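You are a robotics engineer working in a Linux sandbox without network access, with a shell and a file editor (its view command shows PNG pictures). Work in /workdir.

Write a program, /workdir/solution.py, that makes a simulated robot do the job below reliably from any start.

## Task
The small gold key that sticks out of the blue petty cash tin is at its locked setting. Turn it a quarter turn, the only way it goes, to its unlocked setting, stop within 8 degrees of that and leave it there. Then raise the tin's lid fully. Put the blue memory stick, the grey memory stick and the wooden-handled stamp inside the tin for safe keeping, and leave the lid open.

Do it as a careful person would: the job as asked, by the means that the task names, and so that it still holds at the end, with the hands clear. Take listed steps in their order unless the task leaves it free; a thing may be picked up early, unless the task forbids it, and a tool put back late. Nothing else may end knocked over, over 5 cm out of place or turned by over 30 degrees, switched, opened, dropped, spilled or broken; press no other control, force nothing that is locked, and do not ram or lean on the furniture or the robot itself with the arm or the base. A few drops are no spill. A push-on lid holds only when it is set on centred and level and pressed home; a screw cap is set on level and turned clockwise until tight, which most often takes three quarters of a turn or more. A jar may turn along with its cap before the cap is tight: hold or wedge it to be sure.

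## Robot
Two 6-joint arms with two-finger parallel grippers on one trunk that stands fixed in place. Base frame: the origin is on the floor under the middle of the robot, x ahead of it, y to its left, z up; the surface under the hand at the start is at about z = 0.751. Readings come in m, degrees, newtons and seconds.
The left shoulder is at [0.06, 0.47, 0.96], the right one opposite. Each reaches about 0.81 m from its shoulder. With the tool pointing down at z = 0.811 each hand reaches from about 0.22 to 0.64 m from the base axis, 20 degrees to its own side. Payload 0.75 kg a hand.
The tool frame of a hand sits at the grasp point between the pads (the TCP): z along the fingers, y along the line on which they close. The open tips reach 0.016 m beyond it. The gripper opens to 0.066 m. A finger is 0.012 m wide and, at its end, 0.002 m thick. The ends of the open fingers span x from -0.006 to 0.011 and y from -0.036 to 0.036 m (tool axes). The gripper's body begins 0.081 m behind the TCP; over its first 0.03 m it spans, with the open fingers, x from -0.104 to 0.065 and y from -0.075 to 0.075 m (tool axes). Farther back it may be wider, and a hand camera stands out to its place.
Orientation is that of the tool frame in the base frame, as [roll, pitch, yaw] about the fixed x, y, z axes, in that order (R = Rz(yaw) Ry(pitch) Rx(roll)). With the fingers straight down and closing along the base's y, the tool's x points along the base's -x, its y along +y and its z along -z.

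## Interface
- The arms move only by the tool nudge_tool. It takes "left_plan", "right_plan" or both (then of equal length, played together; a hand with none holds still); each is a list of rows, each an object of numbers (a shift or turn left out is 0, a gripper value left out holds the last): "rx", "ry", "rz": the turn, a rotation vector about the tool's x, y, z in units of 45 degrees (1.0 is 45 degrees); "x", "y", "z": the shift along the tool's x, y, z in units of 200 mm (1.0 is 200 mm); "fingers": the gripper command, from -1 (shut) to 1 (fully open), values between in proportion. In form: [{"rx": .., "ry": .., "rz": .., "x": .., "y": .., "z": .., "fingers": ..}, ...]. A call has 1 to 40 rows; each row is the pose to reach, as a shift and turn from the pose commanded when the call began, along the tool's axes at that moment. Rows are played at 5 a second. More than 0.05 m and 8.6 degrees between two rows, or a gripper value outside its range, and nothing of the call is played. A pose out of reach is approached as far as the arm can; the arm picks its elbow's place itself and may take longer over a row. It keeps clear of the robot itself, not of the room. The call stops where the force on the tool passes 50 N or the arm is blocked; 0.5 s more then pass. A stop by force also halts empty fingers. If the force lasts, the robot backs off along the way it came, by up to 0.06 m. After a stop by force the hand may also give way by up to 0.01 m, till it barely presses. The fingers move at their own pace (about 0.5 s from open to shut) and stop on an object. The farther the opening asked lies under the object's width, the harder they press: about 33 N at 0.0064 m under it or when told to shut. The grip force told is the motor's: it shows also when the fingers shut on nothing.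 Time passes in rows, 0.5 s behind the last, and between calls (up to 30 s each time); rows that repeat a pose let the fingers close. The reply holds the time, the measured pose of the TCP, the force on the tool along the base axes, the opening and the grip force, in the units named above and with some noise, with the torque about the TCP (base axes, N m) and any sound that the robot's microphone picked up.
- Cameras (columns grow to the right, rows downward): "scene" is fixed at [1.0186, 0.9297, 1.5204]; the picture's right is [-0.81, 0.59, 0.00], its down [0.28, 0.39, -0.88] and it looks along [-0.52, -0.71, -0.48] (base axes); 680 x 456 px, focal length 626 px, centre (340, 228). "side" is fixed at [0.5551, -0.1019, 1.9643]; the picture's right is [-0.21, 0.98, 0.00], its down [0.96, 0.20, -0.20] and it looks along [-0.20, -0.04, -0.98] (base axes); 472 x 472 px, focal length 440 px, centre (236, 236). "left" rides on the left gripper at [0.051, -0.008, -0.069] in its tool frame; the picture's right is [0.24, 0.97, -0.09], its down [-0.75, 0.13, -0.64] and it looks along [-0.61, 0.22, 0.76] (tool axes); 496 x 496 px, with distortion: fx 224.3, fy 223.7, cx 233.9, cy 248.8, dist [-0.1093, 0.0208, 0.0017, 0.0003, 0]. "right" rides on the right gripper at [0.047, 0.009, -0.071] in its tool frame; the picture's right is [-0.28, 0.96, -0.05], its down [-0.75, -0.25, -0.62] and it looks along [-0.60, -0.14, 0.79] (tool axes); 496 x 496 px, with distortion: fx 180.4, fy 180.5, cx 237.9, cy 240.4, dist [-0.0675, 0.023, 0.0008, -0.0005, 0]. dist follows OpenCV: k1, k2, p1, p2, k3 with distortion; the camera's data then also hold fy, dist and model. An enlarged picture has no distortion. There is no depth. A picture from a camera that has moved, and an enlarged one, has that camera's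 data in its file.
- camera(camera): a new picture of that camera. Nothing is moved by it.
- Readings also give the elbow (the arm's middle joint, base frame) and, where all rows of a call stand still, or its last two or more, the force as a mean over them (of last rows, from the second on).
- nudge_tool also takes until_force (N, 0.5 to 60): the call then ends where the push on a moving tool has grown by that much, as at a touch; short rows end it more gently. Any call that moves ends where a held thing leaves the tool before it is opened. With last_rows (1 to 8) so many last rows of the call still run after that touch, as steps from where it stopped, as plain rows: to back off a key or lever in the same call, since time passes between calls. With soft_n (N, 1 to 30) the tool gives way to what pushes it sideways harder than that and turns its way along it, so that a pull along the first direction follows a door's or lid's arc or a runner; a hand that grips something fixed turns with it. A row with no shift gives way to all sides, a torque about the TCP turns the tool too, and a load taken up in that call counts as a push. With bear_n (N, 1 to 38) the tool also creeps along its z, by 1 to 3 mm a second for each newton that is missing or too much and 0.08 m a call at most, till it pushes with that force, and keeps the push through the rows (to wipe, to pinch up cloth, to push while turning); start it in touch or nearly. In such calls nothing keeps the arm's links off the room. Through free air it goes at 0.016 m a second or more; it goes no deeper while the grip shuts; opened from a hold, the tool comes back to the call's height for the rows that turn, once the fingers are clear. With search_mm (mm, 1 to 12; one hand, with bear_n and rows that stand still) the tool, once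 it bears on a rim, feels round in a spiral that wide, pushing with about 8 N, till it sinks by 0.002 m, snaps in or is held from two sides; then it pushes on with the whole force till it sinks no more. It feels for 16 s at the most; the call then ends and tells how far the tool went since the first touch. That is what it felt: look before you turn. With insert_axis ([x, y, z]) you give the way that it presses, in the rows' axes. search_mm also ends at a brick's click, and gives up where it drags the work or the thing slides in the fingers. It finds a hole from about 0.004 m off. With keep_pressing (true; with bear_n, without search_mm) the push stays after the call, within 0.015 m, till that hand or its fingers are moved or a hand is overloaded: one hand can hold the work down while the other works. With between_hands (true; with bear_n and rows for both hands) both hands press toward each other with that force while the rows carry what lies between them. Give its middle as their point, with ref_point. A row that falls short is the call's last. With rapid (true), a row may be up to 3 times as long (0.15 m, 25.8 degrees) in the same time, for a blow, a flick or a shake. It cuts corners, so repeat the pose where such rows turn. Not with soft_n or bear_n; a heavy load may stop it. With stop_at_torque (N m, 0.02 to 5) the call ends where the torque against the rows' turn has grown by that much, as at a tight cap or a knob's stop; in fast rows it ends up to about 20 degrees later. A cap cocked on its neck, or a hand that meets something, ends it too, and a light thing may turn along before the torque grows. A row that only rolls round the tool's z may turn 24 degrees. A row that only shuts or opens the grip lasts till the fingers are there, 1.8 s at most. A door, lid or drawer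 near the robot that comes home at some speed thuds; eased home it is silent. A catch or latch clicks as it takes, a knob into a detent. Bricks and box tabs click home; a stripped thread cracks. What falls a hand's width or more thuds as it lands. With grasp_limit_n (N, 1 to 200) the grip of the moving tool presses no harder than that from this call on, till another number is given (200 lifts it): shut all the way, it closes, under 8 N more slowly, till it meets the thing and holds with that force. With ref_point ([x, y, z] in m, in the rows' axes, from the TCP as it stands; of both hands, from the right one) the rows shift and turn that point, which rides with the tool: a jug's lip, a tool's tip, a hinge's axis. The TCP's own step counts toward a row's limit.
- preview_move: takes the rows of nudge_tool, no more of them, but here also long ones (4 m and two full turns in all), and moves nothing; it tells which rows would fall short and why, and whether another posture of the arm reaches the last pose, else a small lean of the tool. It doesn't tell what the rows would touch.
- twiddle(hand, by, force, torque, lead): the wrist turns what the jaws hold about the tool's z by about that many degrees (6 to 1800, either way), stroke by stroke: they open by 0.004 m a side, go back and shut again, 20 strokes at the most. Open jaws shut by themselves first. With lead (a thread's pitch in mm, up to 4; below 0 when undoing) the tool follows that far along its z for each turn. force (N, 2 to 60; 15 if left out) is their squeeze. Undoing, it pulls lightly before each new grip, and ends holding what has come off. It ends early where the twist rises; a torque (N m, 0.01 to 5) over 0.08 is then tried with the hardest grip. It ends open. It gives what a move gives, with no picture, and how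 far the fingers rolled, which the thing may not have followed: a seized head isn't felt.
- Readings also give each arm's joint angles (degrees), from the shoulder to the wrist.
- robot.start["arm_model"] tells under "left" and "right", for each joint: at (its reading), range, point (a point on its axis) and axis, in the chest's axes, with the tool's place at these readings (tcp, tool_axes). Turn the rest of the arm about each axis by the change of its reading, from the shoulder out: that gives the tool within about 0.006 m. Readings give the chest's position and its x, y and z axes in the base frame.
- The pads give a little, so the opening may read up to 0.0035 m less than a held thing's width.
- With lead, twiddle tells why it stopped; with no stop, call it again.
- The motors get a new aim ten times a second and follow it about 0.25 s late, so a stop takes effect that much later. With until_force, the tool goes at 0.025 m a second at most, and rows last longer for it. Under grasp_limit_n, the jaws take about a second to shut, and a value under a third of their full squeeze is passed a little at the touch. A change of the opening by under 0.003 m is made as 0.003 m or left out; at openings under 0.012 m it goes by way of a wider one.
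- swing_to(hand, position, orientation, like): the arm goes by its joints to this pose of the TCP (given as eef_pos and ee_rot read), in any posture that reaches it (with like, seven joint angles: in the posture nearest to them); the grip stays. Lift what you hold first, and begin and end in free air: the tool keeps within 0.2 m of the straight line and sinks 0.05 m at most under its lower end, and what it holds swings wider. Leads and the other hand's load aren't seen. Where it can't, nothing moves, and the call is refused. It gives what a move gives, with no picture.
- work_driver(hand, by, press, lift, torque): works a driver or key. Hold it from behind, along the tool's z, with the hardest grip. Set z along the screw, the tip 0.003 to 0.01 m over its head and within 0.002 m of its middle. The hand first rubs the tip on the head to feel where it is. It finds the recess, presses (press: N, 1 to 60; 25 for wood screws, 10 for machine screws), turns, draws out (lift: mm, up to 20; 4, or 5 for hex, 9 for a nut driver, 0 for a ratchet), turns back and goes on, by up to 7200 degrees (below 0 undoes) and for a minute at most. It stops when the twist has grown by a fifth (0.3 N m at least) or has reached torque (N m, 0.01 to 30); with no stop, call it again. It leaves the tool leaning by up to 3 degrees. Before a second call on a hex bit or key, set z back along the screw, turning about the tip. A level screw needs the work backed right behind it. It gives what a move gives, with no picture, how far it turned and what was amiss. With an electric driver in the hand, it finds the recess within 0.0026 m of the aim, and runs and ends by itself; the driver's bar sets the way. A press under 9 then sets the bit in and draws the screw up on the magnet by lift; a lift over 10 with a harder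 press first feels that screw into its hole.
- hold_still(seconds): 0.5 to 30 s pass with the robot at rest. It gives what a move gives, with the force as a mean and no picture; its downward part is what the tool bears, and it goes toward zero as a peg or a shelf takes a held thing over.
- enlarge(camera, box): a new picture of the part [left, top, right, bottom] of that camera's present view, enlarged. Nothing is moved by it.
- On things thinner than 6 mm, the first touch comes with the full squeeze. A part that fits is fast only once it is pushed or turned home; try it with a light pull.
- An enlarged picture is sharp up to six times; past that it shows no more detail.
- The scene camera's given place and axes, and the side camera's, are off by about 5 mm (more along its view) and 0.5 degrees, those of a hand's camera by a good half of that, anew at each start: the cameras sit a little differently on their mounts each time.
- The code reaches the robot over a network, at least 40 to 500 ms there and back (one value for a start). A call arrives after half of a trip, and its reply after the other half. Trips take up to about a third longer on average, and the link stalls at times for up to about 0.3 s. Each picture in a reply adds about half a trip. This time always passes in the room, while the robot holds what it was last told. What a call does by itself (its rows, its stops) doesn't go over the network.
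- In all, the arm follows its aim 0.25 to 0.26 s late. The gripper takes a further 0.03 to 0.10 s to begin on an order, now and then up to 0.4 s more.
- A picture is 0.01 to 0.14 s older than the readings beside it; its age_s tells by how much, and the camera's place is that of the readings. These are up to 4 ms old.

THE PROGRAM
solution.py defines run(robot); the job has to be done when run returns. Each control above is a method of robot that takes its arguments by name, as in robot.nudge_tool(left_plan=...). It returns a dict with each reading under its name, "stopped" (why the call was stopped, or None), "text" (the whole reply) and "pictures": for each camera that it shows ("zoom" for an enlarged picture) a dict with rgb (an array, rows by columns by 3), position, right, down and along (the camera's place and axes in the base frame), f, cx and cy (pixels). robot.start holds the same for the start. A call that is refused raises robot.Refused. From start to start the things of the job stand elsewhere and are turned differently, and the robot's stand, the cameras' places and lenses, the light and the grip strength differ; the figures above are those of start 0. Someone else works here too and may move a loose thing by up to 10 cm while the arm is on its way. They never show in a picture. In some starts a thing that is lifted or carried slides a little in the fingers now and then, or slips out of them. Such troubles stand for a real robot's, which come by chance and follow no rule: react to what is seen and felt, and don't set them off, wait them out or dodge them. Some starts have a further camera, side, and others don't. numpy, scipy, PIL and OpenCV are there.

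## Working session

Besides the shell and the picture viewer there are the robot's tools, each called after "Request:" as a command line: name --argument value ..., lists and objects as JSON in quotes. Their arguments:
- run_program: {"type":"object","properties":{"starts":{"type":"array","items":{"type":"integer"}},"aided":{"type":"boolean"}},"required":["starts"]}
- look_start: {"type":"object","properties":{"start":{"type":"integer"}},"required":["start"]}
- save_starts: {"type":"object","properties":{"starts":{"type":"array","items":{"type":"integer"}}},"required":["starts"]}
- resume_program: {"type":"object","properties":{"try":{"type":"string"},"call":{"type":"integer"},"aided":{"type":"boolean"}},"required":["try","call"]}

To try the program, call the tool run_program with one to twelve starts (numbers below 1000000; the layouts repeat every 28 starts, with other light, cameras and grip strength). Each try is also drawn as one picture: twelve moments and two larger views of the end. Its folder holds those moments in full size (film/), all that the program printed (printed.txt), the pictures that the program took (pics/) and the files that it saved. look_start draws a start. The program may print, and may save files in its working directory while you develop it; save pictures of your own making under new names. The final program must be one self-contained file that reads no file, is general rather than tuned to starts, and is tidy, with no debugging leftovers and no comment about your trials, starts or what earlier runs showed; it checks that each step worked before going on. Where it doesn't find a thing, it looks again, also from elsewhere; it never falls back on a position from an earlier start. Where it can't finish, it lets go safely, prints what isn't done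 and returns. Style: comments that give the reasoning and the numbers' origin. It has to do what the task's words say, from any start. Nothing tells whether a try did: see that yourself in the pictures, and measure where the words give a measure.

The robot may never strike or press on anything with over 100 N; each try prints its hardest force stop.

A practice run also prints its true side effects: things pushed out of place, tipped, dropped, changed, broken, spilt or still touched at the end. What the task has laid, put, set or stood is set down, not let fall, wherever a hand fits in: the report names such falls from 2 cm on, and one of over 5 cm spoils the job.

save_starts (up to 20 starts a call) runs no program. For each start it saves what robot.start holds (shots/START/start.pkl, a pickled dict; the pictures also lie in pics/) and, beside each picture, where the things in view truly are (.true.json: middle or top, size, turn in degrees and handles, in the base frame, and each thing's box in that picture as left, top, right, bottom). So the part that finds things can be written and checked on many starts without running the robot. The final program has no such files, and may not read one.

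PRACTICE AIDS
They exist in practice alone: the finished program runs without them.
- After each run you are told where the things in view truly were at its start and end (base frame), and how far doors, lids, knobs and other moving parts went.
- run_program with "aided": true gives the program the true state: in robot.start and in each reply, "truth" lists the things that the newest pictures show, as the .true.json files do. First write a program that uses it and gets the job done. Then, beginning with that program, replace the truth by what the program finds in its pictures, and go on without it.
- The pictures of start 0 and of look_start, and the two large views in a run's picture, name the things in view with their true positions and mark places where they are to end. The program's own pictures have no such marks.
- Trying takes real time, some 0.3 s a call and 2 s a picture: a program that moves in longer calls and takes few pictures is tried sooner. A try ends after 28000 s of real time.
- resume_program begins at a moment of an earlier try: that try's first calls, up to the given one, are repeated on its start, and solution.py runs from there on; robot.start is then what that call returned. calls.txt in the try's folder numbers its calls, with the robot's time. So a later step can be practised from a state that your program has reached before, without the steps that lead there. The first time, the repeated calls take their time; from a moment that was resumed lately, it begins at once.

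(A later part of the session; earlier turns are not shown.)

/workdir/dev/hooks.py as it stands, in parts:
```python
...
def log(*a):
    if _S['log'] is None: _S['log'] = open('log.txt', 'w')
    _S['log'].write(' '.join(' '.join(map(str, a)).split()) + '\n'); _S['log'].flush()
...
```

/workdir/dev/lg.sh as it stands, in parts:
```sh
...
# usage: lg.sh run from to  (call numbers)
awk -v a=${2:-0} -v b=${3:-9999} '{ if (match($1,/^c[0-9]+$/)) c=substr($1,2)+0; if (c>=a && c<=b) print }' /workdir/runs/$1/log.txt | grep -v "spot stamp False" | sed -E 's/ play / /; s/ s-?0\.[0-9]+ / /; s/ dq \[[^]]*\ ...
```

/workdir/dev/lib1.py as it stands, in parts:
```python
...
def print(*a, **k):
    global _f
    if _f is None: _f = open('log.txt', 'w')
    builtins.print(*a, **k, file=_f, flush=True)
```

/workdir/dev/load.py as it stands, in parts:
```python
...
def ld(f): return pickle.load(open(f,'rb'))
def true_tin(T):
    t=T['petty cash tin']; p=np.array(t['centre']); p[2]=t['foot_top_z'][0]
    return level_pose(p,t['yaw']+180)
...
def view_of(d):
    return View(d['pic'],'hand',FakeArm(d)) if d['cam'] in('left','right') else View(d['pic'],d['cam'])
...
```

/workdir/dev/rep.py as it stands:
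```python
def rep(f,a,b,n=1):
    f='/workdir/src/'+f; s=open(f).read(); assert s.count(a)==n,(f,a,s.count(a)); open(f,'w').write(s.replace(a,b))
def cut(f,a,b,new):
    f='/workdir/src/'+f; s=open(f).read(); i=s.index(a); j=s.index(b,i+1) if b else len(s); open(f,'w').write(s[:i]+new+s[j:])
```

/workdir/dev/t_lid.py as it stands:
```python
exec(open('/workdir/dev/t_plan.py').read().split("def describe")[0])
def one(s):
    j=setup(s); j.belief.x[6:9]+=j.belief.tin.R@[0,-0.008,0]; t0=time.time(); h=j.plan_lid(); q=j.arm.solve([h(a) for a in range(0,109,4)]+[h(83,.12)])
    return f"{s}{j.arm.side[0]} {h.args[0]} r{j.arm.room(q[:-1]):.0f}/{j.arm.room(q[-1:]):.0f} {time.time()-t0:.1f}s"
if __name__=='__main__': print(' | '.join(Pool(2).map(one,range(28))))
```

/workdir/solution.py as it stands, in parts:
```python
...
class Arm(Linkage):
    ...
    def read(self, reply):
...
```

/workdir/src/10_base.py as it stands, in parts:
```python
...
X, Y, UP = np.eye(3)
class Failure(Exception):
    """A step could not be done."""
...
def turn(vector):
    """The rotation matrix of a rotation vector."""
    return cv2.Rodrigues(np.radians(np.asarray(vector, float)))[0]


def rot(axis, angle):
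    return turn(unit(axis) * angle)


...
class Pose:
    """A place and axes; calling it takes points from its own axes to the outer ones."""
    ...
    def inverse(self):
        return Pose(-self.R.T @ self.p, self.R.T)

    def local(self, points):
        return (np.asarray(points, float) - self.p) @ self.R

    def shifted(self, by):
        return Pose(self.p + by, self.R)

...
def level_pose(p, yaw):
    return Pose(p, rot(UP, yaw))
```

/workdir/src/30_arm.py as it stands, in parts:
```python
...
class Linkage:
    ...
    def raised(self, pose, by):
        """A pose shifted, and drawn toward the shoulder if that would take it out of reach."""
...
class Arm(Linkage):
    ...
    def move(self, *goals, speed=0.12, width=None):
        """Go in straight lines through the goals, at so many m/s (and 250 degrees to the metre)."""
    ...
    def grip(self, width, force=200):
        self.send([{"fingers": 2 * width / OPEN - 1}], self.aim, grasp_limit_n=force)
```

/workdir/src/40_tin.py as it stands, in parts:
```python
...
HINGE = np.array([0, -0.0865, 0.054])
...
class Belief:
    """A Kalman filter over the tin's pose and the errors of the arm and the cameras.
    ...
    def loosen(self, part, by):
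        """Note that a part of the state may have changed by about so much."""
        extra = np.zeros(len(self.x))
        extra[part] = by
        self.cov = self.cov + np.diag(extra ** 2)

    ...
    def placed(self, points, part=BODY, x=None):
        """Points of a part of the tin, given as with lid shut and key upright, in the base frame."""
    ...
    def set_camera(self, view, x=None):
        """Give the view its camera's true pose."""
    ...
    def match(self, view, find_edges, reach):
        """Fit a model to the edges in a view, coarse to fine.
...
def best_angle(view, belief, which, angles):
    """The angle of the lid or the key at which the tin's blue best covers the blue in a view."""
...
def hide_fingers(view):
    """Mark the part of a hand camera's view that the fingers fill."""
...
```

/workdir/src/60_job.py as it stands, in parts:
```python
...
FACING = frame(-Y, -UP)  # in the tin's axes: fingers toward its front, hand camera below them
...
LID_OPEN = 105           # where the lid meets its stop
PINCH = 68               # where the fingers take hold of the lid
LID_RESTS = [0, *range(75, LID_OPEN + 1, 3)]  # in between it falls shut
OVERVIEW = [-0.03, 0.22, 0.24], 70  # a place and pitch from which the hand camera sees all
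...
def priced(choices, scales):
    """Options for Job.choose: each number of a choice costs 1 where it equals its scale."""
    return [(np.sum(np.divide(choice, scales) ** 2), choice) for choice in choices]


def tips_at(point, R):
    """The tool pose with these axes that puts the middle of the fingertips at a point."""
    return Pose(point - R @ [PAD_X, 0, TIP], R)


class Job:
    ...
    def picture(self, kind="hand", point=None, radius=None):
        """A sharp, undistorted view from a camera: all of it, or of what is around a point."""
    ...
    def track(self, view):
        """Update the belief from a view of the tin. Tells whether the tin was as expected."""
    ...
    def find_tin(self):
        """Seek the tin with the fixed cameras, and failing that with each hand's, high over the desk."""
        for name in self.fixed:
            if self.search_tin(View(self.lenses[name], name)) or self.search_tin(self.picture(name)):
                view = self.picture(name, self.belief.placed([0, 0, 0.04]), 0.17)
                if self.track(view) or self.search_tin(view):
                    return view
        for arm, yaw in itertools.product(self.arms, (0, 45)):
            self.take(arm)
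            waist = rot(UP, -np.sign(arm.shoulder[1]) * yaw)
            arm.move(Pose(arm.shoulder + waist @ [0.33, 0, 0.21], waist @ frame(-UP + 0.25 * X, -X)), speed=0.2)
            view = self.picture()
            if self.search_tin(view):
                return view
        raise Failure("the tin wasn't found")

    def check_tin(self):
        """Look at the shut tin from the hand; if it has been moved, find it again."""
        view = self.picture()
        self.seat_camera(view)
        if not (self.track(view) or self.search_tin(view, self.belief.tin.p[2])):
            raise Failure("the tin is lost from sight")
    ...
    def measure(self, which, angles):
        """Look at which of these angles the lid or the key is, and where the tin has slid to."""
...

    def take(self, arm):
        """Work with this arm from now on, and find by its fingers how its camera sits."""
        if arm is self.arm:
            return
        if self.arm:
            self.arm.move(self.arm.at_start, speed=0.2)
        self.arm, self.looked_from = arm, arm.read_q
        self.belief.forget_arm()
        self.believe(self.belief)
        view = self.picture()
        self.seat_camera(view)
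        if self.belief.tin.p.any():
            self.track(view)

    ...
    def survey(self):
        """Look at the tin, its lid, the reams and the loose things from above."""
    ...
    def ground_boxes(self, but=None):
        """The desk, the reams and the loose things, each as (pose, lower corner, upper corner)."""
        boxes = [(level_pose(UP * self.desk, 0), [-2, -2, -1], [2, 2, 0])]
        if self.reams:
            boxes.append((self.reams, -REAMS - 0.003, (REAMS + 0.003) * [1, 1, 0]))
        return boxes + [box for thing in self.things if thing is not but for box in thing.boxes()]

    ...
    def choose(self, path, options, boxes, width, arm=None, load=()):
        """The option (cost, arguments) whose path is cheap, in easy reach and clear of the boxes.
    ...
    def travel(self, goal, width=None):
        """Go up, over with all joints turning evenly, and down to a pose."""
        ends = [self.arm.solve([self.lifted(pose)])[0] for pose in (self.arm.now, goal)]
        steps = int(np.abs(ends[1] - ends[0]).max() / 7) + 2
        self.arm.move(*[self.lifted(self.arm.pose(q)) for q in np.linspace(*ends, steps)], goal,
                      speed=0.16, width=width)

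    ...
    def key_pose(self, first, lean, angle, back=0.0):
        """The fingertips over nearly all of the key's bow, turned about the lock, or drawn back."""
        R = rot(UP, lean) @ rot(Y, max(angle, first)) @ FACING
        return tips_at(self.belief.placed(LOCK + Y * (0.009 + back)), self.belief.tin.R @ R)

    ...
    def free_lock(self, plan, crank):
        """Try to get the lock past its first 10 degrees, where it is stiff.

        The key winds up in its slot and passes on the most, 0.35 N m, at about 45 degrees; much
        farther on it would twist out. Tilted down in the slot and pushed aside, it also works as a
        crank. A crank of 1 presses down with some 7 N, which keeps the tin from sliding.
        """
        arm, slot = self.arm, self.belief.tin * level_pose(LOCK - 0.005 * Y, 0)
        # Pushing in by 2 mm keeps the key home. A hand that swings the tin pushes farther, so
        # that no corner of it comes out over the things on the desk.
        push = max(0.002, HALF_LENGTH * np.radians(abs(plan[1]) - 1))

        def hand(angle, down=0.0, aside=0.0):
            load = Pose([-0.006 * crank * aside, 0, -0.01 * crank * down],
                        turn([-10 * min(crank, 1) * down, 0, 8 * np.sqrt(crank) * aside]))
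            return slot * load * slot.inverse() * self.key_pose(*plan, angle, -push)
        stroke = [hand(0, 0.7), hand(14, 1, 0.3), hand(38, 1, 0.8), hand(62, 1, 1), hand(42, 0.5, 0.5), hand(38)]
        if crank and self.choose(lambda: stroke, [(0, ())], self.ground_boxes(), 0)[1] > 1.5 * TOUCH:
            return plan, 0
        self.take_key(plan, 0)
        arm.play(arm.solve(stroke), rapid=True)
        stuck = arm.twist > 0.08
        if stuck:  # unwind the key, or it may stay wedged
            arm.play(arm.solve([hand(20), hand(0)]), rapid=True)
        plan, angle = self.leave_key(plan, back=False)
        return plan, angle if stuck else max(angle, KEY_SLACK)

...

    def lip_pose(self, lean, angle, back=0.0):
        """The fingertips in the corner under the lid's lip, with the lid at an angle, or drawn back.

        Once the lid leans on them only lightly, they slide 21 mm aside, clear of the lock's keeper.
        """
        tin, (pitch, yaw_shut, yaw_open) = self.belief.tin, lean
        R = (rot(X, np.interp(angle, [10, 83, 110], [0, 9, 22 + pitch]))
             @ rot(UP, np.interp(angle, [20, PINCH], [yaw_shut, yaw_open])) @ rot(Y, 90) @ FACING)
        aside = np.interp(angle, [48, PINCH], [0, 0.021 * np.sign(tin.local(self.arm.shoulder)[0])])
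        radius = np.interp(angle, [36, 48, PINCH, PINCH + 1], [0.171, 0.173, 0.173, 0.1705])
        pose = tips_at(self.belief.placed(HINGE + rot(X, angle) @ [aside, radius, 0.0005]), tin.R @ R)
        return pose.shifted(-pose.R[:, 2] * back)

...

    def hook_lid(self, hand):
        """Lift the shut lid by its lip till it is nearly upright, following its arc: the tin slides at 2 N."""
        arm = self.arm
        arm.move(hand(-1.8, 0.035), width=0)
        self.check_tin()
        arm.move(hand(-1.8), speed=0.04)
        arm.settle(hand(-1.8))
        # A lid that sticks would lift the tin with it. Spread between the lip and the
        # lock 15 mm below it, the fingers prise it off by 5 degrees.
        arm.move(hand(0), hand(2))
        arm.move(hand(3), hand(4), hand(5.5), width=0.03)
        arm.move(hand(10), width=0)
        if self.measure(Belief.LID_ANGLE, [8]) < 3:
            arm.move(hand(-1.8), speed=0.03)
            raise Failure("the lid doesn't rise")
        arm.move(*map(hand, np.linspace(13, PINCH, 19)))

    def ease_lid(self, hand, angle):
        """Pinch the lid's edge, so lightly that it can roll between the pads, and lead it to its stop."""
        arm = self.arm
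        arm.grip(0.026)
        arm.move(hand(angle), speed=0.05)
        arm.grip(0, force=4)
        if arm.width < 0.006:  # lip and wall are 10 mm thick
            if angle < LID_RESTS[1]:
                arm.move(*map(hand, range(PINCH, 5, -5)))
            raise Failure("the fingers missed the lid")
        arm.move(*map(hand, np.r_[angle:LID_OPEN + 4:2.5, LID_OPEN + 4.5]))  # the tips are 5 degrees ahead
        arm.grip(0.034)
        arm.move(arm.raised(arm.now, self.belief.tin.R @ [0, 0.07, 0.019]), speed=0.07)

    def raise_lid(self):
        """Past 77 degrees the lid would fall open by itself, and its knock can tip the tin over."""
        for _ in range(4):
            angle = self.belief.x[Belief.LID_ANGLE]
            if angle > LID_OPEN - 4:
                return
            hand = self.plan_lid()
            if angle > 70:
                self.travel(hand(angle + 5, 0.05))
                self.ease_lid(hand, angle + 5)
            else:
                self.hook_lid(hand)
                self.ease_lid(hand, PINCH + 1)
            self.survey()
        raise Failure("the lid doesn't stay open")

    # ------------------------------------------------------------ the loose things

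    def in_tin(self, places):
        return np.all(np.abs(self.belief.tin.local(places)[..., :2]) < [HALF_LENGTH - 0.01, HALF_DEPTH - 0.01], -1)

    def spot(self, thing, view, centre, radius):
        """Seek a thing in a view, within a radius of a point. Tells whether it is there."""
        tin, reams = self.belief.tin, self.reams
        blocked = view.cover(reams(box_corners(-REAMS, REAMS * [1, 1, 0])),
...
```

```bash
cd /workdir && cat src/*.py dev/hooks.py > solution.py && python -c "import ast;ast.parse(open('solution.py').read())" && cat dev/dg.py
```

```text
import sys,glob,re
for d in sorted(sum([glob.glob(f'/workdir/runs/{a}*') for a in sys.argv[1:]],[])):
    try: L=open(d+'/log.txt').read().split('\n')
    except OSError: continue
    o=[]; who=''; c=''
    for i,l in enumerate(L):
        if re.match(r'c\d+ ',l): c=l.split()[0]
        if ' PIC ' in l: who=l.split()[-1]
        m=re.search(r'match tin.* q=([\d.]+).* lid ([-\d.]+) key ([-\d.]+)',l)
        if m:
            t=re.search(r'lid ([-\d.]+|None) lock ([-\d.]+|None)( k-?\d+)?',l)
            if float(m[1])<.55: o.append(f'lowq({c},{m[1]})')
            if 'measure<' in who and ('key' in who or 'lock' in who): o.append(f"K{float(m[3]):.0f}"+(f"/{t[2]}{(t[3] or '').strip()}" if t else ''))
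            if 'measure<' in who and 'lid' in who: o.append(f"L{float(m[2]):.0f}"+(f"/{t[1]}" if t else ''))
        if re.search(r'play (free_lock\S* n=5|turn_to_stop\S* n=1\d)',l): o.append('T'+l.split('tw=')[1].replace('0.','.'))
        if l.startswith('FAILURE') or l.startswith('CRASH') or l.startswith('REFUSED'): o.append(f'<<{c} {l[:90]}>>')
        if l.startswith('!!'): o.append(f'<{c} '+re.sub(r"nudge_tool|None|heard: |[\[\]']|\(the readings.*one|; the comm.*one","",l[3:]).strip()[:90]+'>')
        m=re.match(r'grasp (\w+) cost ([\d.]+)',l)
        if m: o.append(f'{m[1][0]}{float(m[2]):.0f}')
        m=re.match(r'place cost ([\d.]+)',l)
        if m: o.append(f'P{float(m[1]):.0f}')
        m=re.search(r'grip \(0,\) w=([\d.]+) gf=([\d.]+)',l)
        if m and float(m[1])>.003: o.append(f'w{float(m[1])*1000:.0f}')
        if ' PIC ' in l and 'search' in who: o.append('SEARCH')
        if l.startswith('END'): o.append(l)
    print(d.split('/')[-1][4:],' '.join(o))
```

Request:
run_program --starts '[61,74,10,17,59,60]' --aided true

```text
start 61: the program ran to its end; ended at 236 s after 168 calls; force stops 0; side effects: none; picture: runs/042_start61/film.png
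truly, at the start (base frame, m): petty cash tin lock middle [0.517, 0.149, 0.884], turned to 0.0 degrees (shut 0.0, open 90.0); petty cash tin lid middle [0.51, 0.078, 0.926], turned to -0.0 degrees (shut 0.0, open 105.0); backup memory stick middle [0.415, 0.241, 0.749], turned 83.0 degrees; archive memory stick middle [0.68, 0.233, 0.749], turned 84.0 degrees; petty cash tin middle [0.509, 0.076, 0.876], turned 175.0 degrees; paid stamp middle [0.328, 0.358, 0.784], turned -164.0 degrees; laptop lid middle [0.484, -0.526, 0.871], turned to 116.3 degrees (shut 0.0, open 116.0); petty cash key middle [0.518, 0.167, 0.882], turned 175.0 degrees; ream of paper middle [0.509, 0.059, 0.823], turned -180.0 degrees
truly, at the end (base frame, m): petty cash tin lock middle [0.518, 0.144, 0.882], turned to 90.0 degrees (shut 0.0, open 90.0); petty cash tin lid middle [0.497, -0.058, 0.984], turned to 105.0 degrees (shut 0.0, open 105.0); backup memory stick middle [0.512, 0.073, 0.858], turned 48.0 degrees; cash box top [0.51, 0.071, 0.854], turned 174.0 degrees; archive memory stick middle [0.68, 0.233, 0.749], turned 84.0 degrees; petty cash tin middle [0.51, 0.071, 0.876], turned 174.0 degrees; paid stamp middle [0.439, 0.075, 0.895], turned -116.0 degrees; petty cash key middle [0.519, 0.162, 0.882], turned -4.0 degrees; coin middle [0.459, 0.054, 0.855], turned -169.0 degrees; coin middle [0.547, 0.046, 0.855], turned 97.0 degrees; coin middle [0.499, 0.04, 0.855], turned 144.0 degrees; laptop lid middle [0.484, -0.526, 0.871], turned to 116.3 degrees (shut 0.0, open 116.0); ream of paper middle [0.51, 0.059, 0.824], turned 180.0 degrees; lid middle [0.843, 0.352, 0.955], turned 83.0 degrees; ream of paper middle [0.509, 0.059, 0.772], turned 178.0 degrees; water bottle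 middle [0.843, 0.352, 0.852], turned 83.0 degrees
truly, parts that move: petty cash tin lock turns from 0 (shut) to 90 (open) degrees: 0 at the start, 0 to 90 on the way, 90 at the end; petty cash tin lid turns from 0 (shut) to 105 (open) degrees: -0 at the start, -0 to 105 on the way, 105 at the end; laptop lid turns from 0 (shut) to 116 (open) degrees: 116.3 at the start, 116.3 to 116.3 on the way, 116.3 at the end
Leaving the grey memory stick: it couldn't be put in.
Not done: putting the grey memory stick into the tin.

start 74: the program ran to its end; ended at 214 s after 132 calls; force stops 0; side effects: none; picture: runs/042_start74/film.png
truly, at the start (base frame, m): petty cash tin lid middle [0.52, -0.42, 0.936], turned to -0.0 degrees (shut 0.0, open 105.0); backup memory stick middle [0.447, -0.249, 0.759], turned 85.0 degrees; archive memory stick middle [0.697, -0.294, 0.759], turned 89.0 degrees; petty cash tin middle [0.52, -0.422, 0.886], turned 176.0 degrees; paid stamp middle [0.371, -0.281, 0.794], turned -124.0 degrees; petty cash key middle [0.526, -0.331, 0.892], turned 176.0 degrees
truly, at the end (base frame, m): petty cash tin lock middle [0.525, -0.364, 0.892], turned to 89.0 degrees (shut 0.0, open 90.0); petty cash tin lid middle [0.527, -0.568, 0.994], turned to 105.0 degrees (shut 0.0, open 105.0); backup memory stick middle [0.527, -0.436, 0.867], turned -86.0 degrees; cash box top [0.525, -0.438, 0.863], turned -179.0 degrees; archive memory stick middle [0.598, -0.435, 0.867], turned 94.0 degrees; petty cash tin middle [0.525, -0.438, 0.886], turned -179.0 degrees; paid stamp middle [0.454, -0.437, 0.904], turned -109.0 degrees; petty cash key middle [0.523, -0.347, 0.892], turned 2.0 degrees; coin middle [0.516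, -0.405, 0.864], turned -85.0 degrees; coin middle [0.44, -0.41, 0.864], turned 9.0 degrees; coin middle [0.484, -0.412, 0.864], turned -38.0 degrees; coin middle [0.56, -0.412, 0.864], turned -132.0 degrees; coin middle [0.605, -0.406, 0.864], turned -179.0 degrees; coin middle [0.477, -0.461, 0.864], turned -163.0 degrees; coin middle [0.521, -0.467, 0.864], turned 150.0 degrees; coin middle [0.565, -0.459, 0.864], turned 103.0 degrees
truly, parts that move: petty cash tin lid turns from 0 (shut) to 105 (open) degrees: -0 at the start, -0 to 105 on the way, 105 at the end; petty cash tin lock turns from 0 (shut) to 90 (open) degrees: 0 at the start, 0 to 90 on the way, 89 at the end

start 10: the program ran to its end; ended at 178 s after 120 calls; force stops 0; side effects: none; picture: runs/042_start10/film.png
truly, at the start (base frame, m): petty cash tin lock middle [0.495, 0.023, 0.89], turned to 0.0 degrees (shut 0.0, open 90.0); petty cash tin lid middle [0.487, -0.047, 0.932], turned to -0.0 degrees (shut 0.0, open 105.0); backup memory stick middle [0.402, 0.119, 0.756], turned 86.0 degrees; archive memory stick middle [0.65, 0.137, 0.756], turned 95.0 degrees; petty cash tin middle [0.487, -0.05, 0.882], turned 174.0 degrees; paid stamp middle [0.354, 0.209, 0.791], turned 55.0 degrees; laptop lid middle [0.461, -0.652, 0.877], turned to 116.3 degrees (shut 0.0, open 116.0); petty cash key middle [0.496, 0.041, 0.889], turned 174.0 degrees
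truly, at the end (base frame, m): petty cash tin lock middle [0.495, 0.023, 0.888], turned to 90.0 degrees (shut 0.0, open 90.0); petty cash tin lid middle [0.472, -0.179, 0.99], turned to 105.0 degrees (shut 0.0, open 105.0); backup memory stick middle [0.504, -0.068, 0.866], turned -121.0 degrees; cash box top [0.486, -0.05, 0.86], turned 174.0 degrees; archive memory stick middle [0.469, -0.083, 0.866], turned 42.0 degrees; petty cash tin middle [0.486, -0.05, 0.882], turned 174.0 degrees; paid stamp middle [0.426, -0.033, 0.9], turned 15.0 degrees; petty cash key middle [0.496, 0.041, 0.889], turned -4.0 degrees; lid middle [0.791, 0.208, 0.962], turned 97.0 degrees; coin middle [0.522, -0.074, 0.861], turned 97.0 degrees; coin middle [0.481, -0.08, 0.861], turned 145.0 degrees; coin middle [0.554, -0.082, 0.861], turned 50.0 degrees; ream of paper middle [0.482, -0.067, 0.83], turned -179.0 degrees; laptop lid middle [0.461, -0.652, 0.877], turned to 116.3 degrees (shut 0.0, open 116.0); ream of paper middle [0.482, -0.067, 0.778], turned 179.0 degrees; water bottle middle [0.791, 0.208, 0.858], turned 97.0 degrees
truly, parts that move: petty cash tin lock turns from 0 (shut) to 90 (open) degrees: 0 at the start, 0 to 90 on the way, 90 at the end; petty cash tin lid turns from 0 (shut) to 105 (open) degrees: -0 at the start, -0 to 105 on the way, 105 at the end; laptop lid turns from 0 (shut) to 116 (open) degrees: 116.3 at the start, 116.3 to 116.3 on the way, 116.3 at the end; calculator memory plus key slides from 0 (shut) to 2 (open) mm: -0 at the start, -0 to -0 on the way, -0 at the end; calculator memory minus key slides from 0 (shut) to 2 (open) mm: -0 at the start, -0 to -0 on the way, -0 at the end

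start 17: the program ran to its end; ended at 219 s after 116 calls; force stops 0; side effects: none; picture: runs/042_start17/film.png
truly, at the start (base frame, m): petty cash tin lock middle [0.509, 0.072, 0.881], turned to 0.0 degrees (shut 0.0, open 90.0); petty cash tin lid middle [0.52, 0.002, 0.922], turned to -0.0 degrees (shut 0.0, open 105.0); backup memory stick middle [0.397, 0.161, 0.746], turned 99.0 degrees; archive memory stick middle [0.699, 0.2, 0.746], turned 100.0 degrees; petty cash tin middle [0.52, -0.001, 0.873], turned -171.0 degrees; paid stamp middle [0.315, 0.114, 0.781], turned -1.0 degrees; petty cash key middle [0.506, 0.089, 0.879], turned -171.0 degrees; laptop lid middle [0.583, -0.622, 0.868], turned to 116.3 degrees (shut 0.0, open 116.0)
truly, at the end (base frame, m): petty cash tin lock middle [0.508, 0.073, 0.878], turned to 90.0 degrees (shut 0.0, open 90.0); petty cash tin lid middle [0.54, -0.128, 0.98], turned to 105.0 degrees (shut 0.0, open 105.0); backup memory stick middle [0.525, -0.015, 0.856], turned -115.0 degrees; cash box top [0.519, 0.001, 0.85], turned -171.0 degrees; archive memory stick middle [0.569, -0.009, 0.856], turned 66.0 degrees; petty cash tin middle [0.519, 0.001, 0.873], turned -171.0 degrees; paid stamp middle [0.447, -0.014, 0.891], turned -57.0 degrees; petty cash key middle [0.504, 0.091, 0.879], turned 23.0 degrees; coin middle [0.474, 0.018, 0.851], turned -29.0 degrees; coin middle [0.549, 0.031, 0.851], turned -123.0 degrees; coin middle [0.475, -0.03, 0.851], turned -154.0 degrees; coin middle [0.444, -0.041, 0.851], turned -107.0 degrees; coin middle [0.596, -0.014, 0.851], turned 65.0 degrees; ream of paper middle [0.537, -0.038, 0.82], turned -173.0 degrees; lid middle [0.825,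 0.125, 0.952], turned 122.0 degrees; ream of paper middle [0.537, -0.038, 0.768], turned -175.0 degrees
truly, parts that move: petty cash tin lock turns from 0 (shut) to 90 (open) degrees: 0 at the start, 0 to 90 on the way, 90 at the end; petty cash tin lid turns from 0 (shut) to 105 (open) degrees: -0 at the start, -0 to 105 on the way, 105 at the end; laptop lid turns from 0 (shut) to 116 (open) degrees: 116.3 at the start, 116.3 to 116.3 on the way, 116.3 at the end; calculator divide key slides from 0 (shut) to 2 (open) mm: -0 at the start, -0 to -0 on the way, -0 at the end; calculator power-off key slides from 0 (shut) to 2 (open) mm: -0 at the start, -0 to -0 on the way, -0 at the end; calculator times key slides from 0 (shut) to 2 (open) mm: -0 at the start, -0 to -0 on the way, -0 at the end

start 59: the program ran to its end; ended at 100 s after 61 calls; force stops 0; side effects: cash box was pushed out of place; picture: runs/042_start59/film.png
truly, at the start (base frame, m): petty cash tin lock middle [0.49, 0.058, 0.883], turned to 0.0 degrees (shut 0.0, open 90.0); petty cash tin lid middle [0.483, -0.013, 0.925], turned to -0.0 degrees (shut 0.0, open 105.0); backup memory stick middle [0.396, 0.155, 0.748], turned 82.0 degrees; archive memory stick middle [0.671, 0.159, 0.748], turned 83.0 degrees; petty cash tin middle [0.483, -0.015, 0.875], turned 175.0 degrees; paid stamp middle [0.282, 0.218, 0.783], turned 108.0 degrees; petty cash key middle [0.49, 0.076, 0.881], turned 175.0 degrees; laptop lid middle [0.463, -0.632, 0.87], turned to 116.3 degrees (shut 0.0, open 116.0)
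truly, at the end (base frame, m): petty cash tin lock middle [0.478, 0.002, 0.881], turned to 90.0 degrees (shut 0.0, open 90.0); petty cash tin lid middle [0.477, -0.202, 0.983], turned to 105.0 degrees (shut 0.0, open 105.0); backup memory stick middle [0.396, 0.155, 0.748], turned 82.0 degrees; cash box top [0.476, -0.072, 0.852], turned -180.0 degrees; archive memory stick middle [0.671, 0.159, 0.748], turned 83.0 degrees; petty cash tin middle [0.476, -0.072, 0.875], turned -180.0 degrees; paid stamp middle [0.282, 0.218, 0.783], turned 108.0 degrees; petty cash key middle [0.476, 0.019, 0.881], turned 130.0 degrees; coin middle [0.393, -0.042, 0.853], turned 8.0 degrees; coin middle [0.437, -0.046, 0.853], turned -39.0 degrees; coin middle [0.469, -0.041, 0.853], turned -86.0 degrees; coin middle [0.397, -0.099, 0.853], turned -117.0 degrees; coin middle [0.429, -0.094, 0.853], turned -164.0 degrees; coin middle [0.513, -0.046, 0.853], turned -133.0 degrees; coin middle [0.473, -0.099, 0.853], turned 149.0 degrees; ream of paper middle [0.493, -0.047, 0.822], turned -180.0 degrees
truly, parts that move: petty cash tin lock turns from 0 (shut) to 90 (open) degrees: 0 at the start, 0 to 90 on the way, 90 at the end; petty cash tin lid turns from 0 (shut) to 105 (open) degrees: -0 at the start, -0 to 105 on the way, 105 at the end; laptop lid turns from 0 (shut) to 116 (open) degrees: 116.3 at the start, 116.3 to 116.3 on the way, 116.3 at the end
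Giving up: the tin is lost from sight.
Not done: turning the key.
Not done: raising the lid.
Not done: putting the blue memory stick into the tin.
Not done: putting the grey memory stick into the tin.
Not done: putting the stamp into the tin.

start 60: the program ran to its end; ended at 92 s after 50 calls; force stops 0; side effects: cash box was pushed out of place; picture: runs/042_start60/film.png
truly, at the start (base frame, m): petty cash tin lock middle [0.492, 0.186, 0.887], turned to 0.0 degrees (shut 0.0, open 90.0); petty cash tin lid middle [0.541, 0.134, 0.929], turned to -0.0 degrees (shut 0.0, open 105.0); backup memory stick middle [0.377, 0.2, 0.752], turned 135.0 degrees; archive memory stick middle [0.574, 0.389, 0.752], turned 127.0 degrees; petty cash tin middle [0.543, 0.132, 0.879], turned -136.0 degrees; paid stamp middle [0.313, 0.13, 0.787], turned 101.0 degrees; petty cash key middle [0.48, 0.198, 0.885], turned -136.0 degrees
truly, at the end (base frame, m): petty cash tin lock middle [0.541, 0.154, 0.885], turned to 90.0 degrees (shut 0.0, open 90.0); petty cash tin lid middle [0.678, 0.003, 0.987], turned to 105.0 degrees (shut 0.0, open 105.0); backup memory stick middle [0.377, 0.2, 0.752], turned 135.0 degrees; archive memory stick middle [0.574, 0.389, 0.752], turned 127.0 degrees; petty cash tin middle [0.59, 0.099, 0.879], turned -137.0 degrees; paid stamp middle [0.313, 0.13, 0.787], turned 101.0 degrees; petty cash key middle [0.528, 0.166, 0.885], turned 59.0 degrees
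truly, parts that move: petty cash tin lock turns from 0 (shut) to 90 (open) degrees: 0 at the start, 0 to 90 on the way, 90 at the end; petty cash tin lid turns from 0 (shut) to 105 (open) degrees: -0 at the start, -0 to 105 on the way, 105 at the end
Giving up: a pose is out of the arm's reach.
Not done: turning the key.
Not done: raising the lid.
Not done: putting the blue memory stick into the tin.
Not done: putting the grey memory stick into the tin.
Not done: putting the stamp into the tin.
```

```bash
cd /workdir && sed -i 's/free_lock\\S\* n=5/free_lock\\S* n=6/' dev/dg.py; python dev/dg.py 042 | cut -c1-420; cat > dev/sh.sh <<'EOF'
#!/bin/bash
# sh.sh RUN from to : short log between calls
awk -v a=$2 -v b=$3 '/^c[0-9]+ /{c=substr($1,2)+0} c>=a&&c<=b' /workdir/runs/$1/log.txt | sed -E 's/ dq \[[^]]*\]//; s/match tin r[0-9]+ //; s/ s-?0\.[0-9]+ lid/ lid/; s/ q=\[[^]]*\]//; s/ t[0-9]+ play//; s/<[a-z_]+//; s/ tw=.*//; s/ gf=[0-9.]+//'
EOF
chmod +x dev/sh.sh; for r in 59 60 10; do echo == $r; grep -n -B3 -A9 "grip (0.026" runs/042_start$r/log.txt | sed -E 's/^[0-9]+[-:]//; s/ dq \[[^]]*\]//; s/match tin r[0-9]+ //; s/ t[0-9]+ play//; s/<[a-z_]+//; s/ tw=.*//' | grep -v "spot\|PIC"; done
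```

```text
start10 K10/0.0k0 T.20 K8/0.0k-1 T-.02 K42/37.1k0 T.30 K101/90.0k1 L8/7.2 w11 b0 b0 w17 P2 g2 g1 w17 P6 s0 s0 w27 P0 K97/90.0k0 END t 177.5 calls 120 pics 26
start17 lowq(c2,0.41) K1/0.0k0 T.21 K2/0.0k0 T-.03 K50/35.9k0 T.37 K102/90.0k0 L8/8.0 w10 b1 b0 w17 P1 g6 g2 w17 P8 s0 s0 w27 P0 K100/90.0k0 END t 218.9 calls 116 pics 26
start59 K2/0.0k1 T-.14 K49/39.3k0 T.33 K102/90.0k-1 L10/8.6 w12 lowq(c39,0.28) <<c39 FAILURE Failure the tin isn't as it should be>> lowq(c40,0.05) lowq(c40,0.21) lowq(c40,0.22) lowq(c42,0.24) lowq(c42,0.00) lowq(c42,0.00) lowq(c42,0.00) lowq(c42,0.00) lowq(c42,0.00) <<c42 FAILURE Failure the tin is lost from sight>> lowq(c45,0.00) <<c45 FAILURE Failure the tin isn't as it should be>> lowq(c46,0.05) lowq(c46,0.22) lo
start60 lowq(c2,0.53) K1/0.0k-0 T.24 K16/0.0k-0 T-.09 K41/34.6k0 T.36 K102/90.0k0 L9/7.8 w10 lowq(c45,0.27) <<c45 FAILURE Failure the tin isn't as it should be>> lowq(c46,0.08) lowq(c46,0.20) lowq(c46,0.18) lowq(c46,0.12) lowq(c46,0.14) <<c46 FAILURE Failure a pose is out of the arm's reach>> <<c47 FAILURE Failure a pose is out of the arm's reach>> <<c48 FAILURE Failure a pose is out of the arm's reach>> <<c49 FAILUR
start61 K1/0.0k0 T.17 K7/0.0k-1 T.17 K11/0.0k0 T-.04 K47/36.0k0 T.30 K102/90.0k0 L8/8.0 w11 b1 b0 w17 P1 SEARCH g4 g0 <<c90 FAILURE Failure the fingers missed it>> SEARCH g0 g0 <<c103 FAILURE Failure the fingers missed it>> SEARCH g0 g0 <<c115 FAILURE Failure the fingers missed it>> SEARCH g0 g0 <<c127 FAILURE Failure the fingers missed it>> SEARCH g0 g0 <<c140 FAILURE Failure the fingers missed it>> <<c140 FAILURE F
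start74 K6/0.0k1 T-.15 K25/31.0k0 T.34 K99/89.0k0 L8/7.3 w9 b1 b0 w17 P1 SEARCH g3 g3 <<c81 FAILURE Failure it has moved>> SEARCH g2 g1 w17 P2 s0 s0 w29 P0 K100/89.0k0 END t 213.8 calls 132 pics 31
== 59
q=0.74 tin [ 0.49 -0.015 0.844] -3.0 s0.000 lid 9.6 key 100.0 tip [ 0.3 85. 82.3] innov [0.2 1.2 2.3] TRUE [0.482, -0.018] 0.848 -5.0 tilt0 lid 8.6 lock 90.0 k0
c31 hook_lid n=19 p=[ 0.47 -0.018 1.062] err=[1.5 1.9 1.3] 0.2d q=[ 37. 30. 80. 100. 46. -23.] F=[-1. 3. -8.] w=0.0 gf=25.8
c32 grip (0.026,) w=0.0262 gf=0.5 p=[ 0.4671 -0.0214 1.0636] F=[ 2. -1. -7.]
c33 ease_lid n=1 p=[ 0.468 -0.024 1.059] err=[-0.2 -0.5 -0.3] 0.2d q=[ 38. 31. 80. 100. 46. -23.] F=[-15. 14. -1.] w=0.0262 gf=0.9
c34 grip (0,) w=0.0118 gf=12.6 p=[ 0.468 -0.0259 1.0534] F=[-17. 13. -0.]
c35 ease_lid n=17 p=[ 0.467 -0.137 1.07 ] err=[4.9 5.1 6.2] 1.0d q=[48. 49. 38. 58. 39. 24.] F=[-13. 19. 2.] w=0.0122 gf=4.9
c36 grip (0.034,) w=0.0346 gf=0.3 p=[ 0.4613 -0.1413 1.0647] F=[-23. 23. -4.]
c37 ease_lid n=6 p=[ 0.464 -0.072 1.085] err=[-0.7 -0.1 1.6] 0.1d q=[43. 35. 60. 69. 41. 10.] F=[ 19. -20. 2.] w=0.0342 gf=0.1
c38 travel n=24 p=[0.472 0.205 1.082] err=[ 0.7 -1.1 -1.3] 0.2d q=[ 25. 21. 59. 19. 92. -66.] F=[ 4. -2. -1.] w=0.0659 gf=0.0
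q=0.28 tin [ 0.488 -0.016 0.846] -3.5 s-0.001 lid 104.6 key 100.0 tip [-30.4 224.7 218.8] innov [-1. 8. -3.7] TRUE [0.476, -0.072] 0.848 0.0 tilt0 lid 105.0 lock 90.0 k-0
FAILURE Failure the tin isn't as it should be
== 60
q=0.79 tin [0.55 0.122 0.848] 45.8 s0.003 lid 8.6 key 99.9 tip [-0.7 86.1 80.2] innov [-0.3 3.4 1.9] TRUE [0.551, 0.127] 0.852 45.0 tilt0 lid 7.8 lock 90.0 k0
c37 hook_lid n=19 p=[0.545 0.107 1.065] err=[ 0.8 1.1 -0.3] 0.3d q=[ 29. 19. 98. 125. 32. -41.] F=[-15. 11. -1.] w=0.0 gf=24.0
c38 grip (0.026,) w=0.0263 gf=0.4 p=[0.5444 0.1047 1.0648] F=[-9. 7. 2.]
c39 ease_lid n=1 p=[0.547 0.103 1.063] err=[-0.4 -0.6 -0.4] 0.3d q=[ 29. 20. 97. 125. 31. -41.] F=[-16. 10. -1.] w=0.026 gf=0.1
c40 grip (0,) w=0.0104 gf=3.8 p=[0.5473 0.1027 1.0575] F=[-15. 7. 0.]
c41 ease_lid n=17 p=[0.632 0.021 1.076] err=[-0.2 1.1 7.5] 1.6d q=[33. 44. 43. 42. 32. 47.] F=[-28. 17. -2.] w=0.0096 gf=17.3
c42 grip (0.034,) w=0.0322 gf=0.1 p=[0.632 0.0218 1.0866] F=[-5. 4. 4.]
c43 ease_lid n=6 p=[0.584 0.071 1.104] err=[ 2.2 0.1 -1.6] 0.3d q=[31. 26. 70. 57. 27. 29.] F=[ 22. -13. 3.] w=0.0335 gf=0.0
c44 travel n=18 p=[0.374 0.251 1.087] err=[ 2.9 -3.5 -0.8] 0.5d q=[ 33. -8. 97. 4. 72. -12.] F=[10. -7. 4.] w=0.0655 gf=0.1
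q=0.27 tin [0.55 0.122 0.847] 46.1 s0.002 lid 103.8 key 99.8 tip [-32.4 216.5 219.3] innov [-1.7 3.5 -3.8] TRUE [0.59, 0.099] 0.852 43.0 tilt0 lid 105.0 lock 90.0 k-0
FAILURE Failure the tin isn't as it should be
== 10
q=0.76 tin [ 0.491 -0.05 0.852] -4.4 s0.001 lid 7.8 key 99.7 tip [-1.3 84.7 77.2] innov [-1. 1.4 1.1] TRUE [0.486, -0.055] 0.856 -5.0 tilt0 lid 7.2 lock 90.0 k1
c38 hook_lid n=19 p=[ 0.468 -0.052 1.069] err=[1.1 2.7 0.2] 0.4d q=[ 43. 30. 79. 109. 33. -28.] F=[ 2. -0. -8.] w=0.0 gf=14.8
c39 grip (0.026,) w=0.0263 gf=0.8 p=[ 0.466 -0.0535 1.0709] F=[ 4. -3. -8.]
c40 ease_lid n=1 p=[ 0.467 -0.058 1.067] err=[-0.1 0.8 -1. ] 0.1d q=[ 44. 31. 78. 108. 32. -27.] F=[-12. 13. 0.] w=0.0261 gf=0.1
c41 grip (0,) w=0.0114 gf=7.4 p=[ 0.466 -0.0602 1.0612] F=[-2. 1. 0.]
c42 ease_lid n=17 p=[ 0.456 -0.176 1.071] err=[-1.4 0.7 0.5] 0.3d q=[53. 52. 34. 51. 27. 32.] F=[-17. 20. -0.] w=0.0138 gf=3.6
c43 grip (0.034,) w=0.0334 gf=0.0 p=[ 0.4565 -0.1762 1.0716] F=[-4. 5. -1.]
c44 ease_lid n=6 p=[ 0.463 -0.105 1.09 ] err=[ 0.8 1.7 -0.5] 0.3d q=[48. 36. 61. 74. 26. 7.] F=[ 15. -18. -2.] w=0.0337 gf=0.1
c45 travel n=24 p=[0.479 0.171 1.09 ] err=[ 1. -0.8 -2.4] 0.4d q=[ 28. 28. 46. 19. 97. -62.] F=[ 19. -10. 9.] w=0.0657 gf=0.0
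q=0.87 tin [ 0.491 -0.048 0.851] -5.7 s0.003 lid 105.2 key 99.5 tip [-34.4 211.9 219.4] innov [-5.4 -4.7 -2.2] TRUE [0.486, -0.05] 0.856 -6.0 tilt0 lid 105.0 lock 90.0 k0
```

```bash
cd /workdir && python - <<'EOF'
exec(open('dev/rep.py').read())
cut('60_job.py','    def lip_pose(','    def hook_lid(','''    def lip_pose(self, yaws, angle, back=0.0):
        """The hand with its fingertips at an angle on the arc of the lid's lip, or drawn back.

        Up to HOOKED the shut tips sit in the corner under the lip; once the lid leans on them only
        lightly, they slide 22 mm aside, clear of the lock's keeper. From FORKED on the fingers lie
        flat along both sides of the lid's front wall, their tips LEAD ahead of its edge.
        """
        tin = self.belief.tin
        pitch = np.interp(angle, [HOOKED, FORKED, 180], [0, FORKED - LEAD - 88, 180 - LEAD - 88])
        R = rot(X, pitch) @ rot(UP, np.interp(angle, [20, HOOKED], yaws)) @ rot(Y, 90) @ FACING
        aside = np.interp(angle, [45, HOOKED], [0, 0.022 * np.sign(tin.local(self.arm.shoulder)[0])])
        radius = np.interp(angle, [33, 45], [0.171, 0.173])
        pose = tips_at(self.belief.placed(HINGE + rot(X, angle) @ [aside, radius, 0.0005]), tin.R @ R)
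        return pose.shifted(-pose.R[:, 2] * back)

    def plan_lid(self):
        """The hand's pose as a function of the angle on the lid's arc."""
        def path(*yaws):
            return [self.lip_pose(yaws, 0, 0.035)] + [self.lip_pose(yaws, angle) for angle in range(1, 112, 11)]
        yaws = itertools.product(range(-16, 33, 8), range(-30, 51, 10))
        return partial(self.lip_pose, self.choose(path, priced(yaws, [12, 20]), self.ground_boxes(), 0)[0])

''')
rep('60_job.py','''        arm.move(*map(hand, np.linspace(13, PINCH, 19)))
''','''        arm.move(*map(hand, np.linspace(13, HOOKED, 18)))
        arm.grip(0.026)  # the lid's edge sinks in between the fingers
''')
cut('60_job.py','    def ease_lid(','    # ------------------------------------------------------------ the loose things','''    def ease_lid(self, hand, angle):
        """Pinch the lid's front wall, so lightly that no twist is forced on the tin, and lead it to its stop."""
        arm = self.arm
        arm.move(hand(angle), speed=0.07)
        arm.grip(0, force=6)
        if arm.width < 0.006:  # lip and wall are 10 mm thick
            if angle == FORKED:
                arm.move(*map(hand, range(HOOKED, 5, -5)))
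            raise Failure("the fingers missed the lid")
        rest = LID_OPEN - self.measure(Belief.LID_ANGLE, [angle - LEAD])
        hinge = self.belief.tin * level_pose(HINGE, 0)
        arm.move(*[turned(arm.now, hinge, X * by) for by in np.linspace(0, rest, int(rest / 2.5) + 2)[1:]])
        arm.grip(0.034)
        arm.move(arm.raised(arm.now, hinge.R @ [0, 0.07, 0.019]), speed=0.07)

    def raise_lid(self):
        """Past 77 degrees the lid would fall open by itself, and its knock can tip the tin over."""
        for _ in range(4):
            angle = self.belief.x[Belief.LID_ANGLE]
            if angle > LID_OPEN - 4:
                return
            hand = self.plan_lid()
            if angle > 70:
                self.travel(hand(angle, 0.04), 0.026)
                self.ease_lid(hand, angle + LEAD)
            else:
                self.hook_lid(hand)
                self.ease_lid(hand, FORKED)
            self.survey()
        raise Failure("the lid doesn't stay open")

''')
cut('60_job.py','PINCH = 68','LID_RESTS =','HOOKED, FORKED, LEAD = 63, 75, 7  # angles on the lid\'s arc: see Job.lip_pose\n')
rep('60_job.py','''def tips_at(point, R):''','''def turned(pose, axes, vector):
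    """A pose turned by a rotation vector that is given in other axes, about their origin."""
    return axes * Pose(0 * UP, turn(vector)) * axes.inverse() * pose


def tips_at(point, R):''')
cut('60_job.py','''            load = Pose([-0.006 * crank''','''        stroke = [hand(0, 0.7)''','''            tilt = [-10 * min(crank, 1) * down, 0, 8 * np.sqrt(crank) * aside]
            load = slot.R @ [-0.006 * aside, 0, -0.01 * down] * crank
            return turned(self.key_pose(*plan, angle, -push), slot, tilt).shifted(load)
''')
cut('60_job.py','''        view = self.picture()
        self.belief.x[which] = best_angle''','''    def take(self, arm)''','''        view = self.picture()
        for slid in (0.003, 0.03):
            self.belief.x[which] = best_angle(view, self.belief, which, angles)
            self.belief.loosen(which, 3)
            self.belief.loosen(Belief.TIN, slid * np.array([1, 1, 0, 500]))
            if self.track(view):
                return self.belief.x[which]
        raise Failure("the tin isn't as it should be")

''')
EOF
sed -i 's/range(0,109,4)\]+\[h(83,.12)\]/range(0,113,4)]+[h(112)]/' dev/t_lid.py; OMP_NUM_THREADS=1 python dev/t_lid.py; cat > /tmp/m.py <<'EOF'
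exec(open('/workdir/dev/load.py').read())
import re
for run in ('042_start59','042_start60'):
    n=int(re.findall(r'PIC v(\d+) hand measure<survey',open(f'/workdir/runs/{run}/log.txt').read())[0])
    d=ld(f'/workdir/runs/{run}/v{n:02d}.pkl'); v=view_of(d); b=Belief(); b.x=d['x']; b.cov=d['cov']; b.set_camera(v); hide_fingers(v)
    b.x[11]=best_angle(v,b,11,LID_RESTS); b.loosen(11,3); b.loosen(b.TIN,.03*np.array([1,1,0,500])); f,q=b.match(v,tin_edges,50); print(run,b.x[11],q,f.x[6:12],true_tin(d['truth']).p)
EOF
OMP_NUM_THREADS=1 python /tmp/m.py; dev/sh.sh 042_start61 74 91 | cut -c1-200
```

```text
0l (0, 20) r3/4 0.1s | 1l (0, 20) r1/1 0.1s | 2l (0, 10) r4/4 0.0s | 3l (0, 10) r4/4 0.0s | 4l (0, -10) r6/8 0.0s | 5l (0, 0) r8/8 0.0s | 6l (0, 10) r3/3 0.0s | 7l (0, 0) r7/7 0.0s | 8l (0, 10) r3/3 0.0s | 9l (0, 0) r6/6 0.0s | 10l (0, 20) r-3/-3 0.2s | 11l (0, 20) r4/6 0.1s | 12l (0, 0) r6/6 0.0s | 13l (0, 10) r2/2 0.1s | 14l (0, 20) r6/6 0.1s | 15l (0, 10) r3/3 0.0s | 16l (0, 10) r7/7 0.0s | 17l (0, 20) r-0/2 0.1s | 18r (16, 10) r10/25 0.1s | 19l (0, 10) r8/8 0.0s | 20l (0, 10) r6/6 0.0s | 21l (0, 10) r7/7 0.0s | 22l (0, 10) r8/8 0.0s | 23l (0, 0) r9/9 0.0s | 24l (0, 10) r5/5 0.0s | 25l (0, 0) r-3/-3 0.1s | 26l (0, 10) r4/4 0.0s | 27r (0, 0) r23/24 0.0s
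042_start59 105.0 0.8366013071895425 [  0.4862  -0.0591   0.8428   0.3983  -0.0014 104.8578] [ 0.476 -0.072  0.848]
042_start60 105.0 0.9154929577464789 [  0.5881   0.0954   0.8475  42.3313   0.0029 105.272 ] [0.59  0.099 0.852]
c74 grip (0.066,) w=0.066 p=[0.5161 0.078 0.9577] F=[-18. 16. -6.]
c75 PIC v16 hand glance
spot stamp False sc [] TRUE [0.328 0.358 0.784] z0 0.745 yaw -164.0 tilt 0
spot blue False sc [] TRUE [0.51 0.073 0.858] z0 0.853 yaw 49.0 tilt 91
c76 travel n=10 p=[0.518 0.148 1.004] err=[ 0.2 -0.9 -2.7] 0.2d F=[ 3. -4. -1.] w=0.066
c77 PIC v17 hand search
q=0.81 tin [0.511 0.08 0.847] -4.4 lid 104.8 key 99.3 tip [ 2. 69.8 140.9] innov [ 1.8 0.4 -0.1] TRUE [0.508, 0.072] 0.849 -5.0 tilt0 lid 105.0 lock 90.0 k0
spot blue True [0.513 0.08 0.855] z0 0.851 yaw 140 up 1.0 sc [1.01] TRUE [0.51 0.073 0.858] z0 0.853 yaw 49.0 tilt 91
grasp grey cost 4.2 open 0.034 [0.684 0.243 0.761] z[ 0.5 -0.05 -0.87] y[0.1 0.99 0. ]
c78 travel n=20 p=[0.685 0.242 0.862] err=[ 0.6 -0.8 1.5] 0.3d F=[ 4. -2. 5.] w=0.066
c79 PIC v18 hand glance
spot stamp False sc [] TRUE [0.328 0.358 0.784] z0 0.745 yaw -164.0 tilt 0
spot grey True [0.68 0.244 0.75 ] z0 0.746 yaw 175 up 1.0 sc [0.75] TRUE [0.68 0.233 0.749] z0 0.745 yaw 84.0 tilt 90
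grasp grey cost 0.2 open 0.034 [0.679 0.245 0.764] z[ 0.5 -0.05 -0.87] y[0.09 1. 0. ]
c80 pick_up n=5 p=[0.68 0.246 0.8 ] err=[0.7 1.6 1.1] 0.3d F=[ 4. -2. 5.] w=0.034
c81 PIC v19 hand glance
spot stamp False sc [] TRUE [0.328 0.358 0.784] z0 0.745 yaw -164.0 tilt 0
spot grey True [0.679 0.243 0.75 ] z0 0.746 yaw 175 up 1.0 sc [0.69] TRUE [0.68 0.233 0.749] z0 0.745 yaw 84.0 tilt 90
c82 pick_up n=2 p=[0.68 0.246 0.782] err=[2.1 2.7 2.2] 0.4d F=[-13. 6. 5.] w=0.034
c83 settle n=1 p=[0.68 0.246 0.781] err=[1.6 2.3 1.1] 0.4d F=[-12. 8. 4.] w=0.034
c84 settle n=1 p=[0.68 0.246 0.781] err=[1.6 3. 1.2] 0.3d F=[-1. 1. 1.] w=0.034
c85 settle n=1 p=[0.68 0.246 0.781] err=[1.7 2.8 1. ] 0.3d F=[5. 0. 5.] w=0.034
c86 touch_down n=2 p=[0.683 0.245 0.78 ] err=[ 4.9 1.6 11.1] 1.1d F=[-23. 12. 11.] w=0.034
c87 pick_up n=1 p=[0.683 0.245 0.78 ] err=[ 0.3 0.2 -0.3] 0.1d F=[ 6. -2. -7.] w=0.034
c88 grip (0,) w=0.0 p=[0.6829 0.2455 0.7803] F=[ 7. -3. -8.]
c89 grip (0.034,) w=0.034 p=[0.6829 0.2454 0.7807] F=[ 2. -1. -7.]
c90 pick_up n=5 p=[0.68 0.245 0.865] err=[1. 0.7 0.8] 0.2d F=[ 3. -1. -7.] w=0.034
FAILURE Failure the fingers missed it
choose look_from (-20, 30, 0.03) 4.6
c91 travel n=15 p=[0.65 0.314 1.006] err=[ 0.9 -1.7 -1.5] 0.2d F=[ 4. -2. -2.] w=0.066
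```

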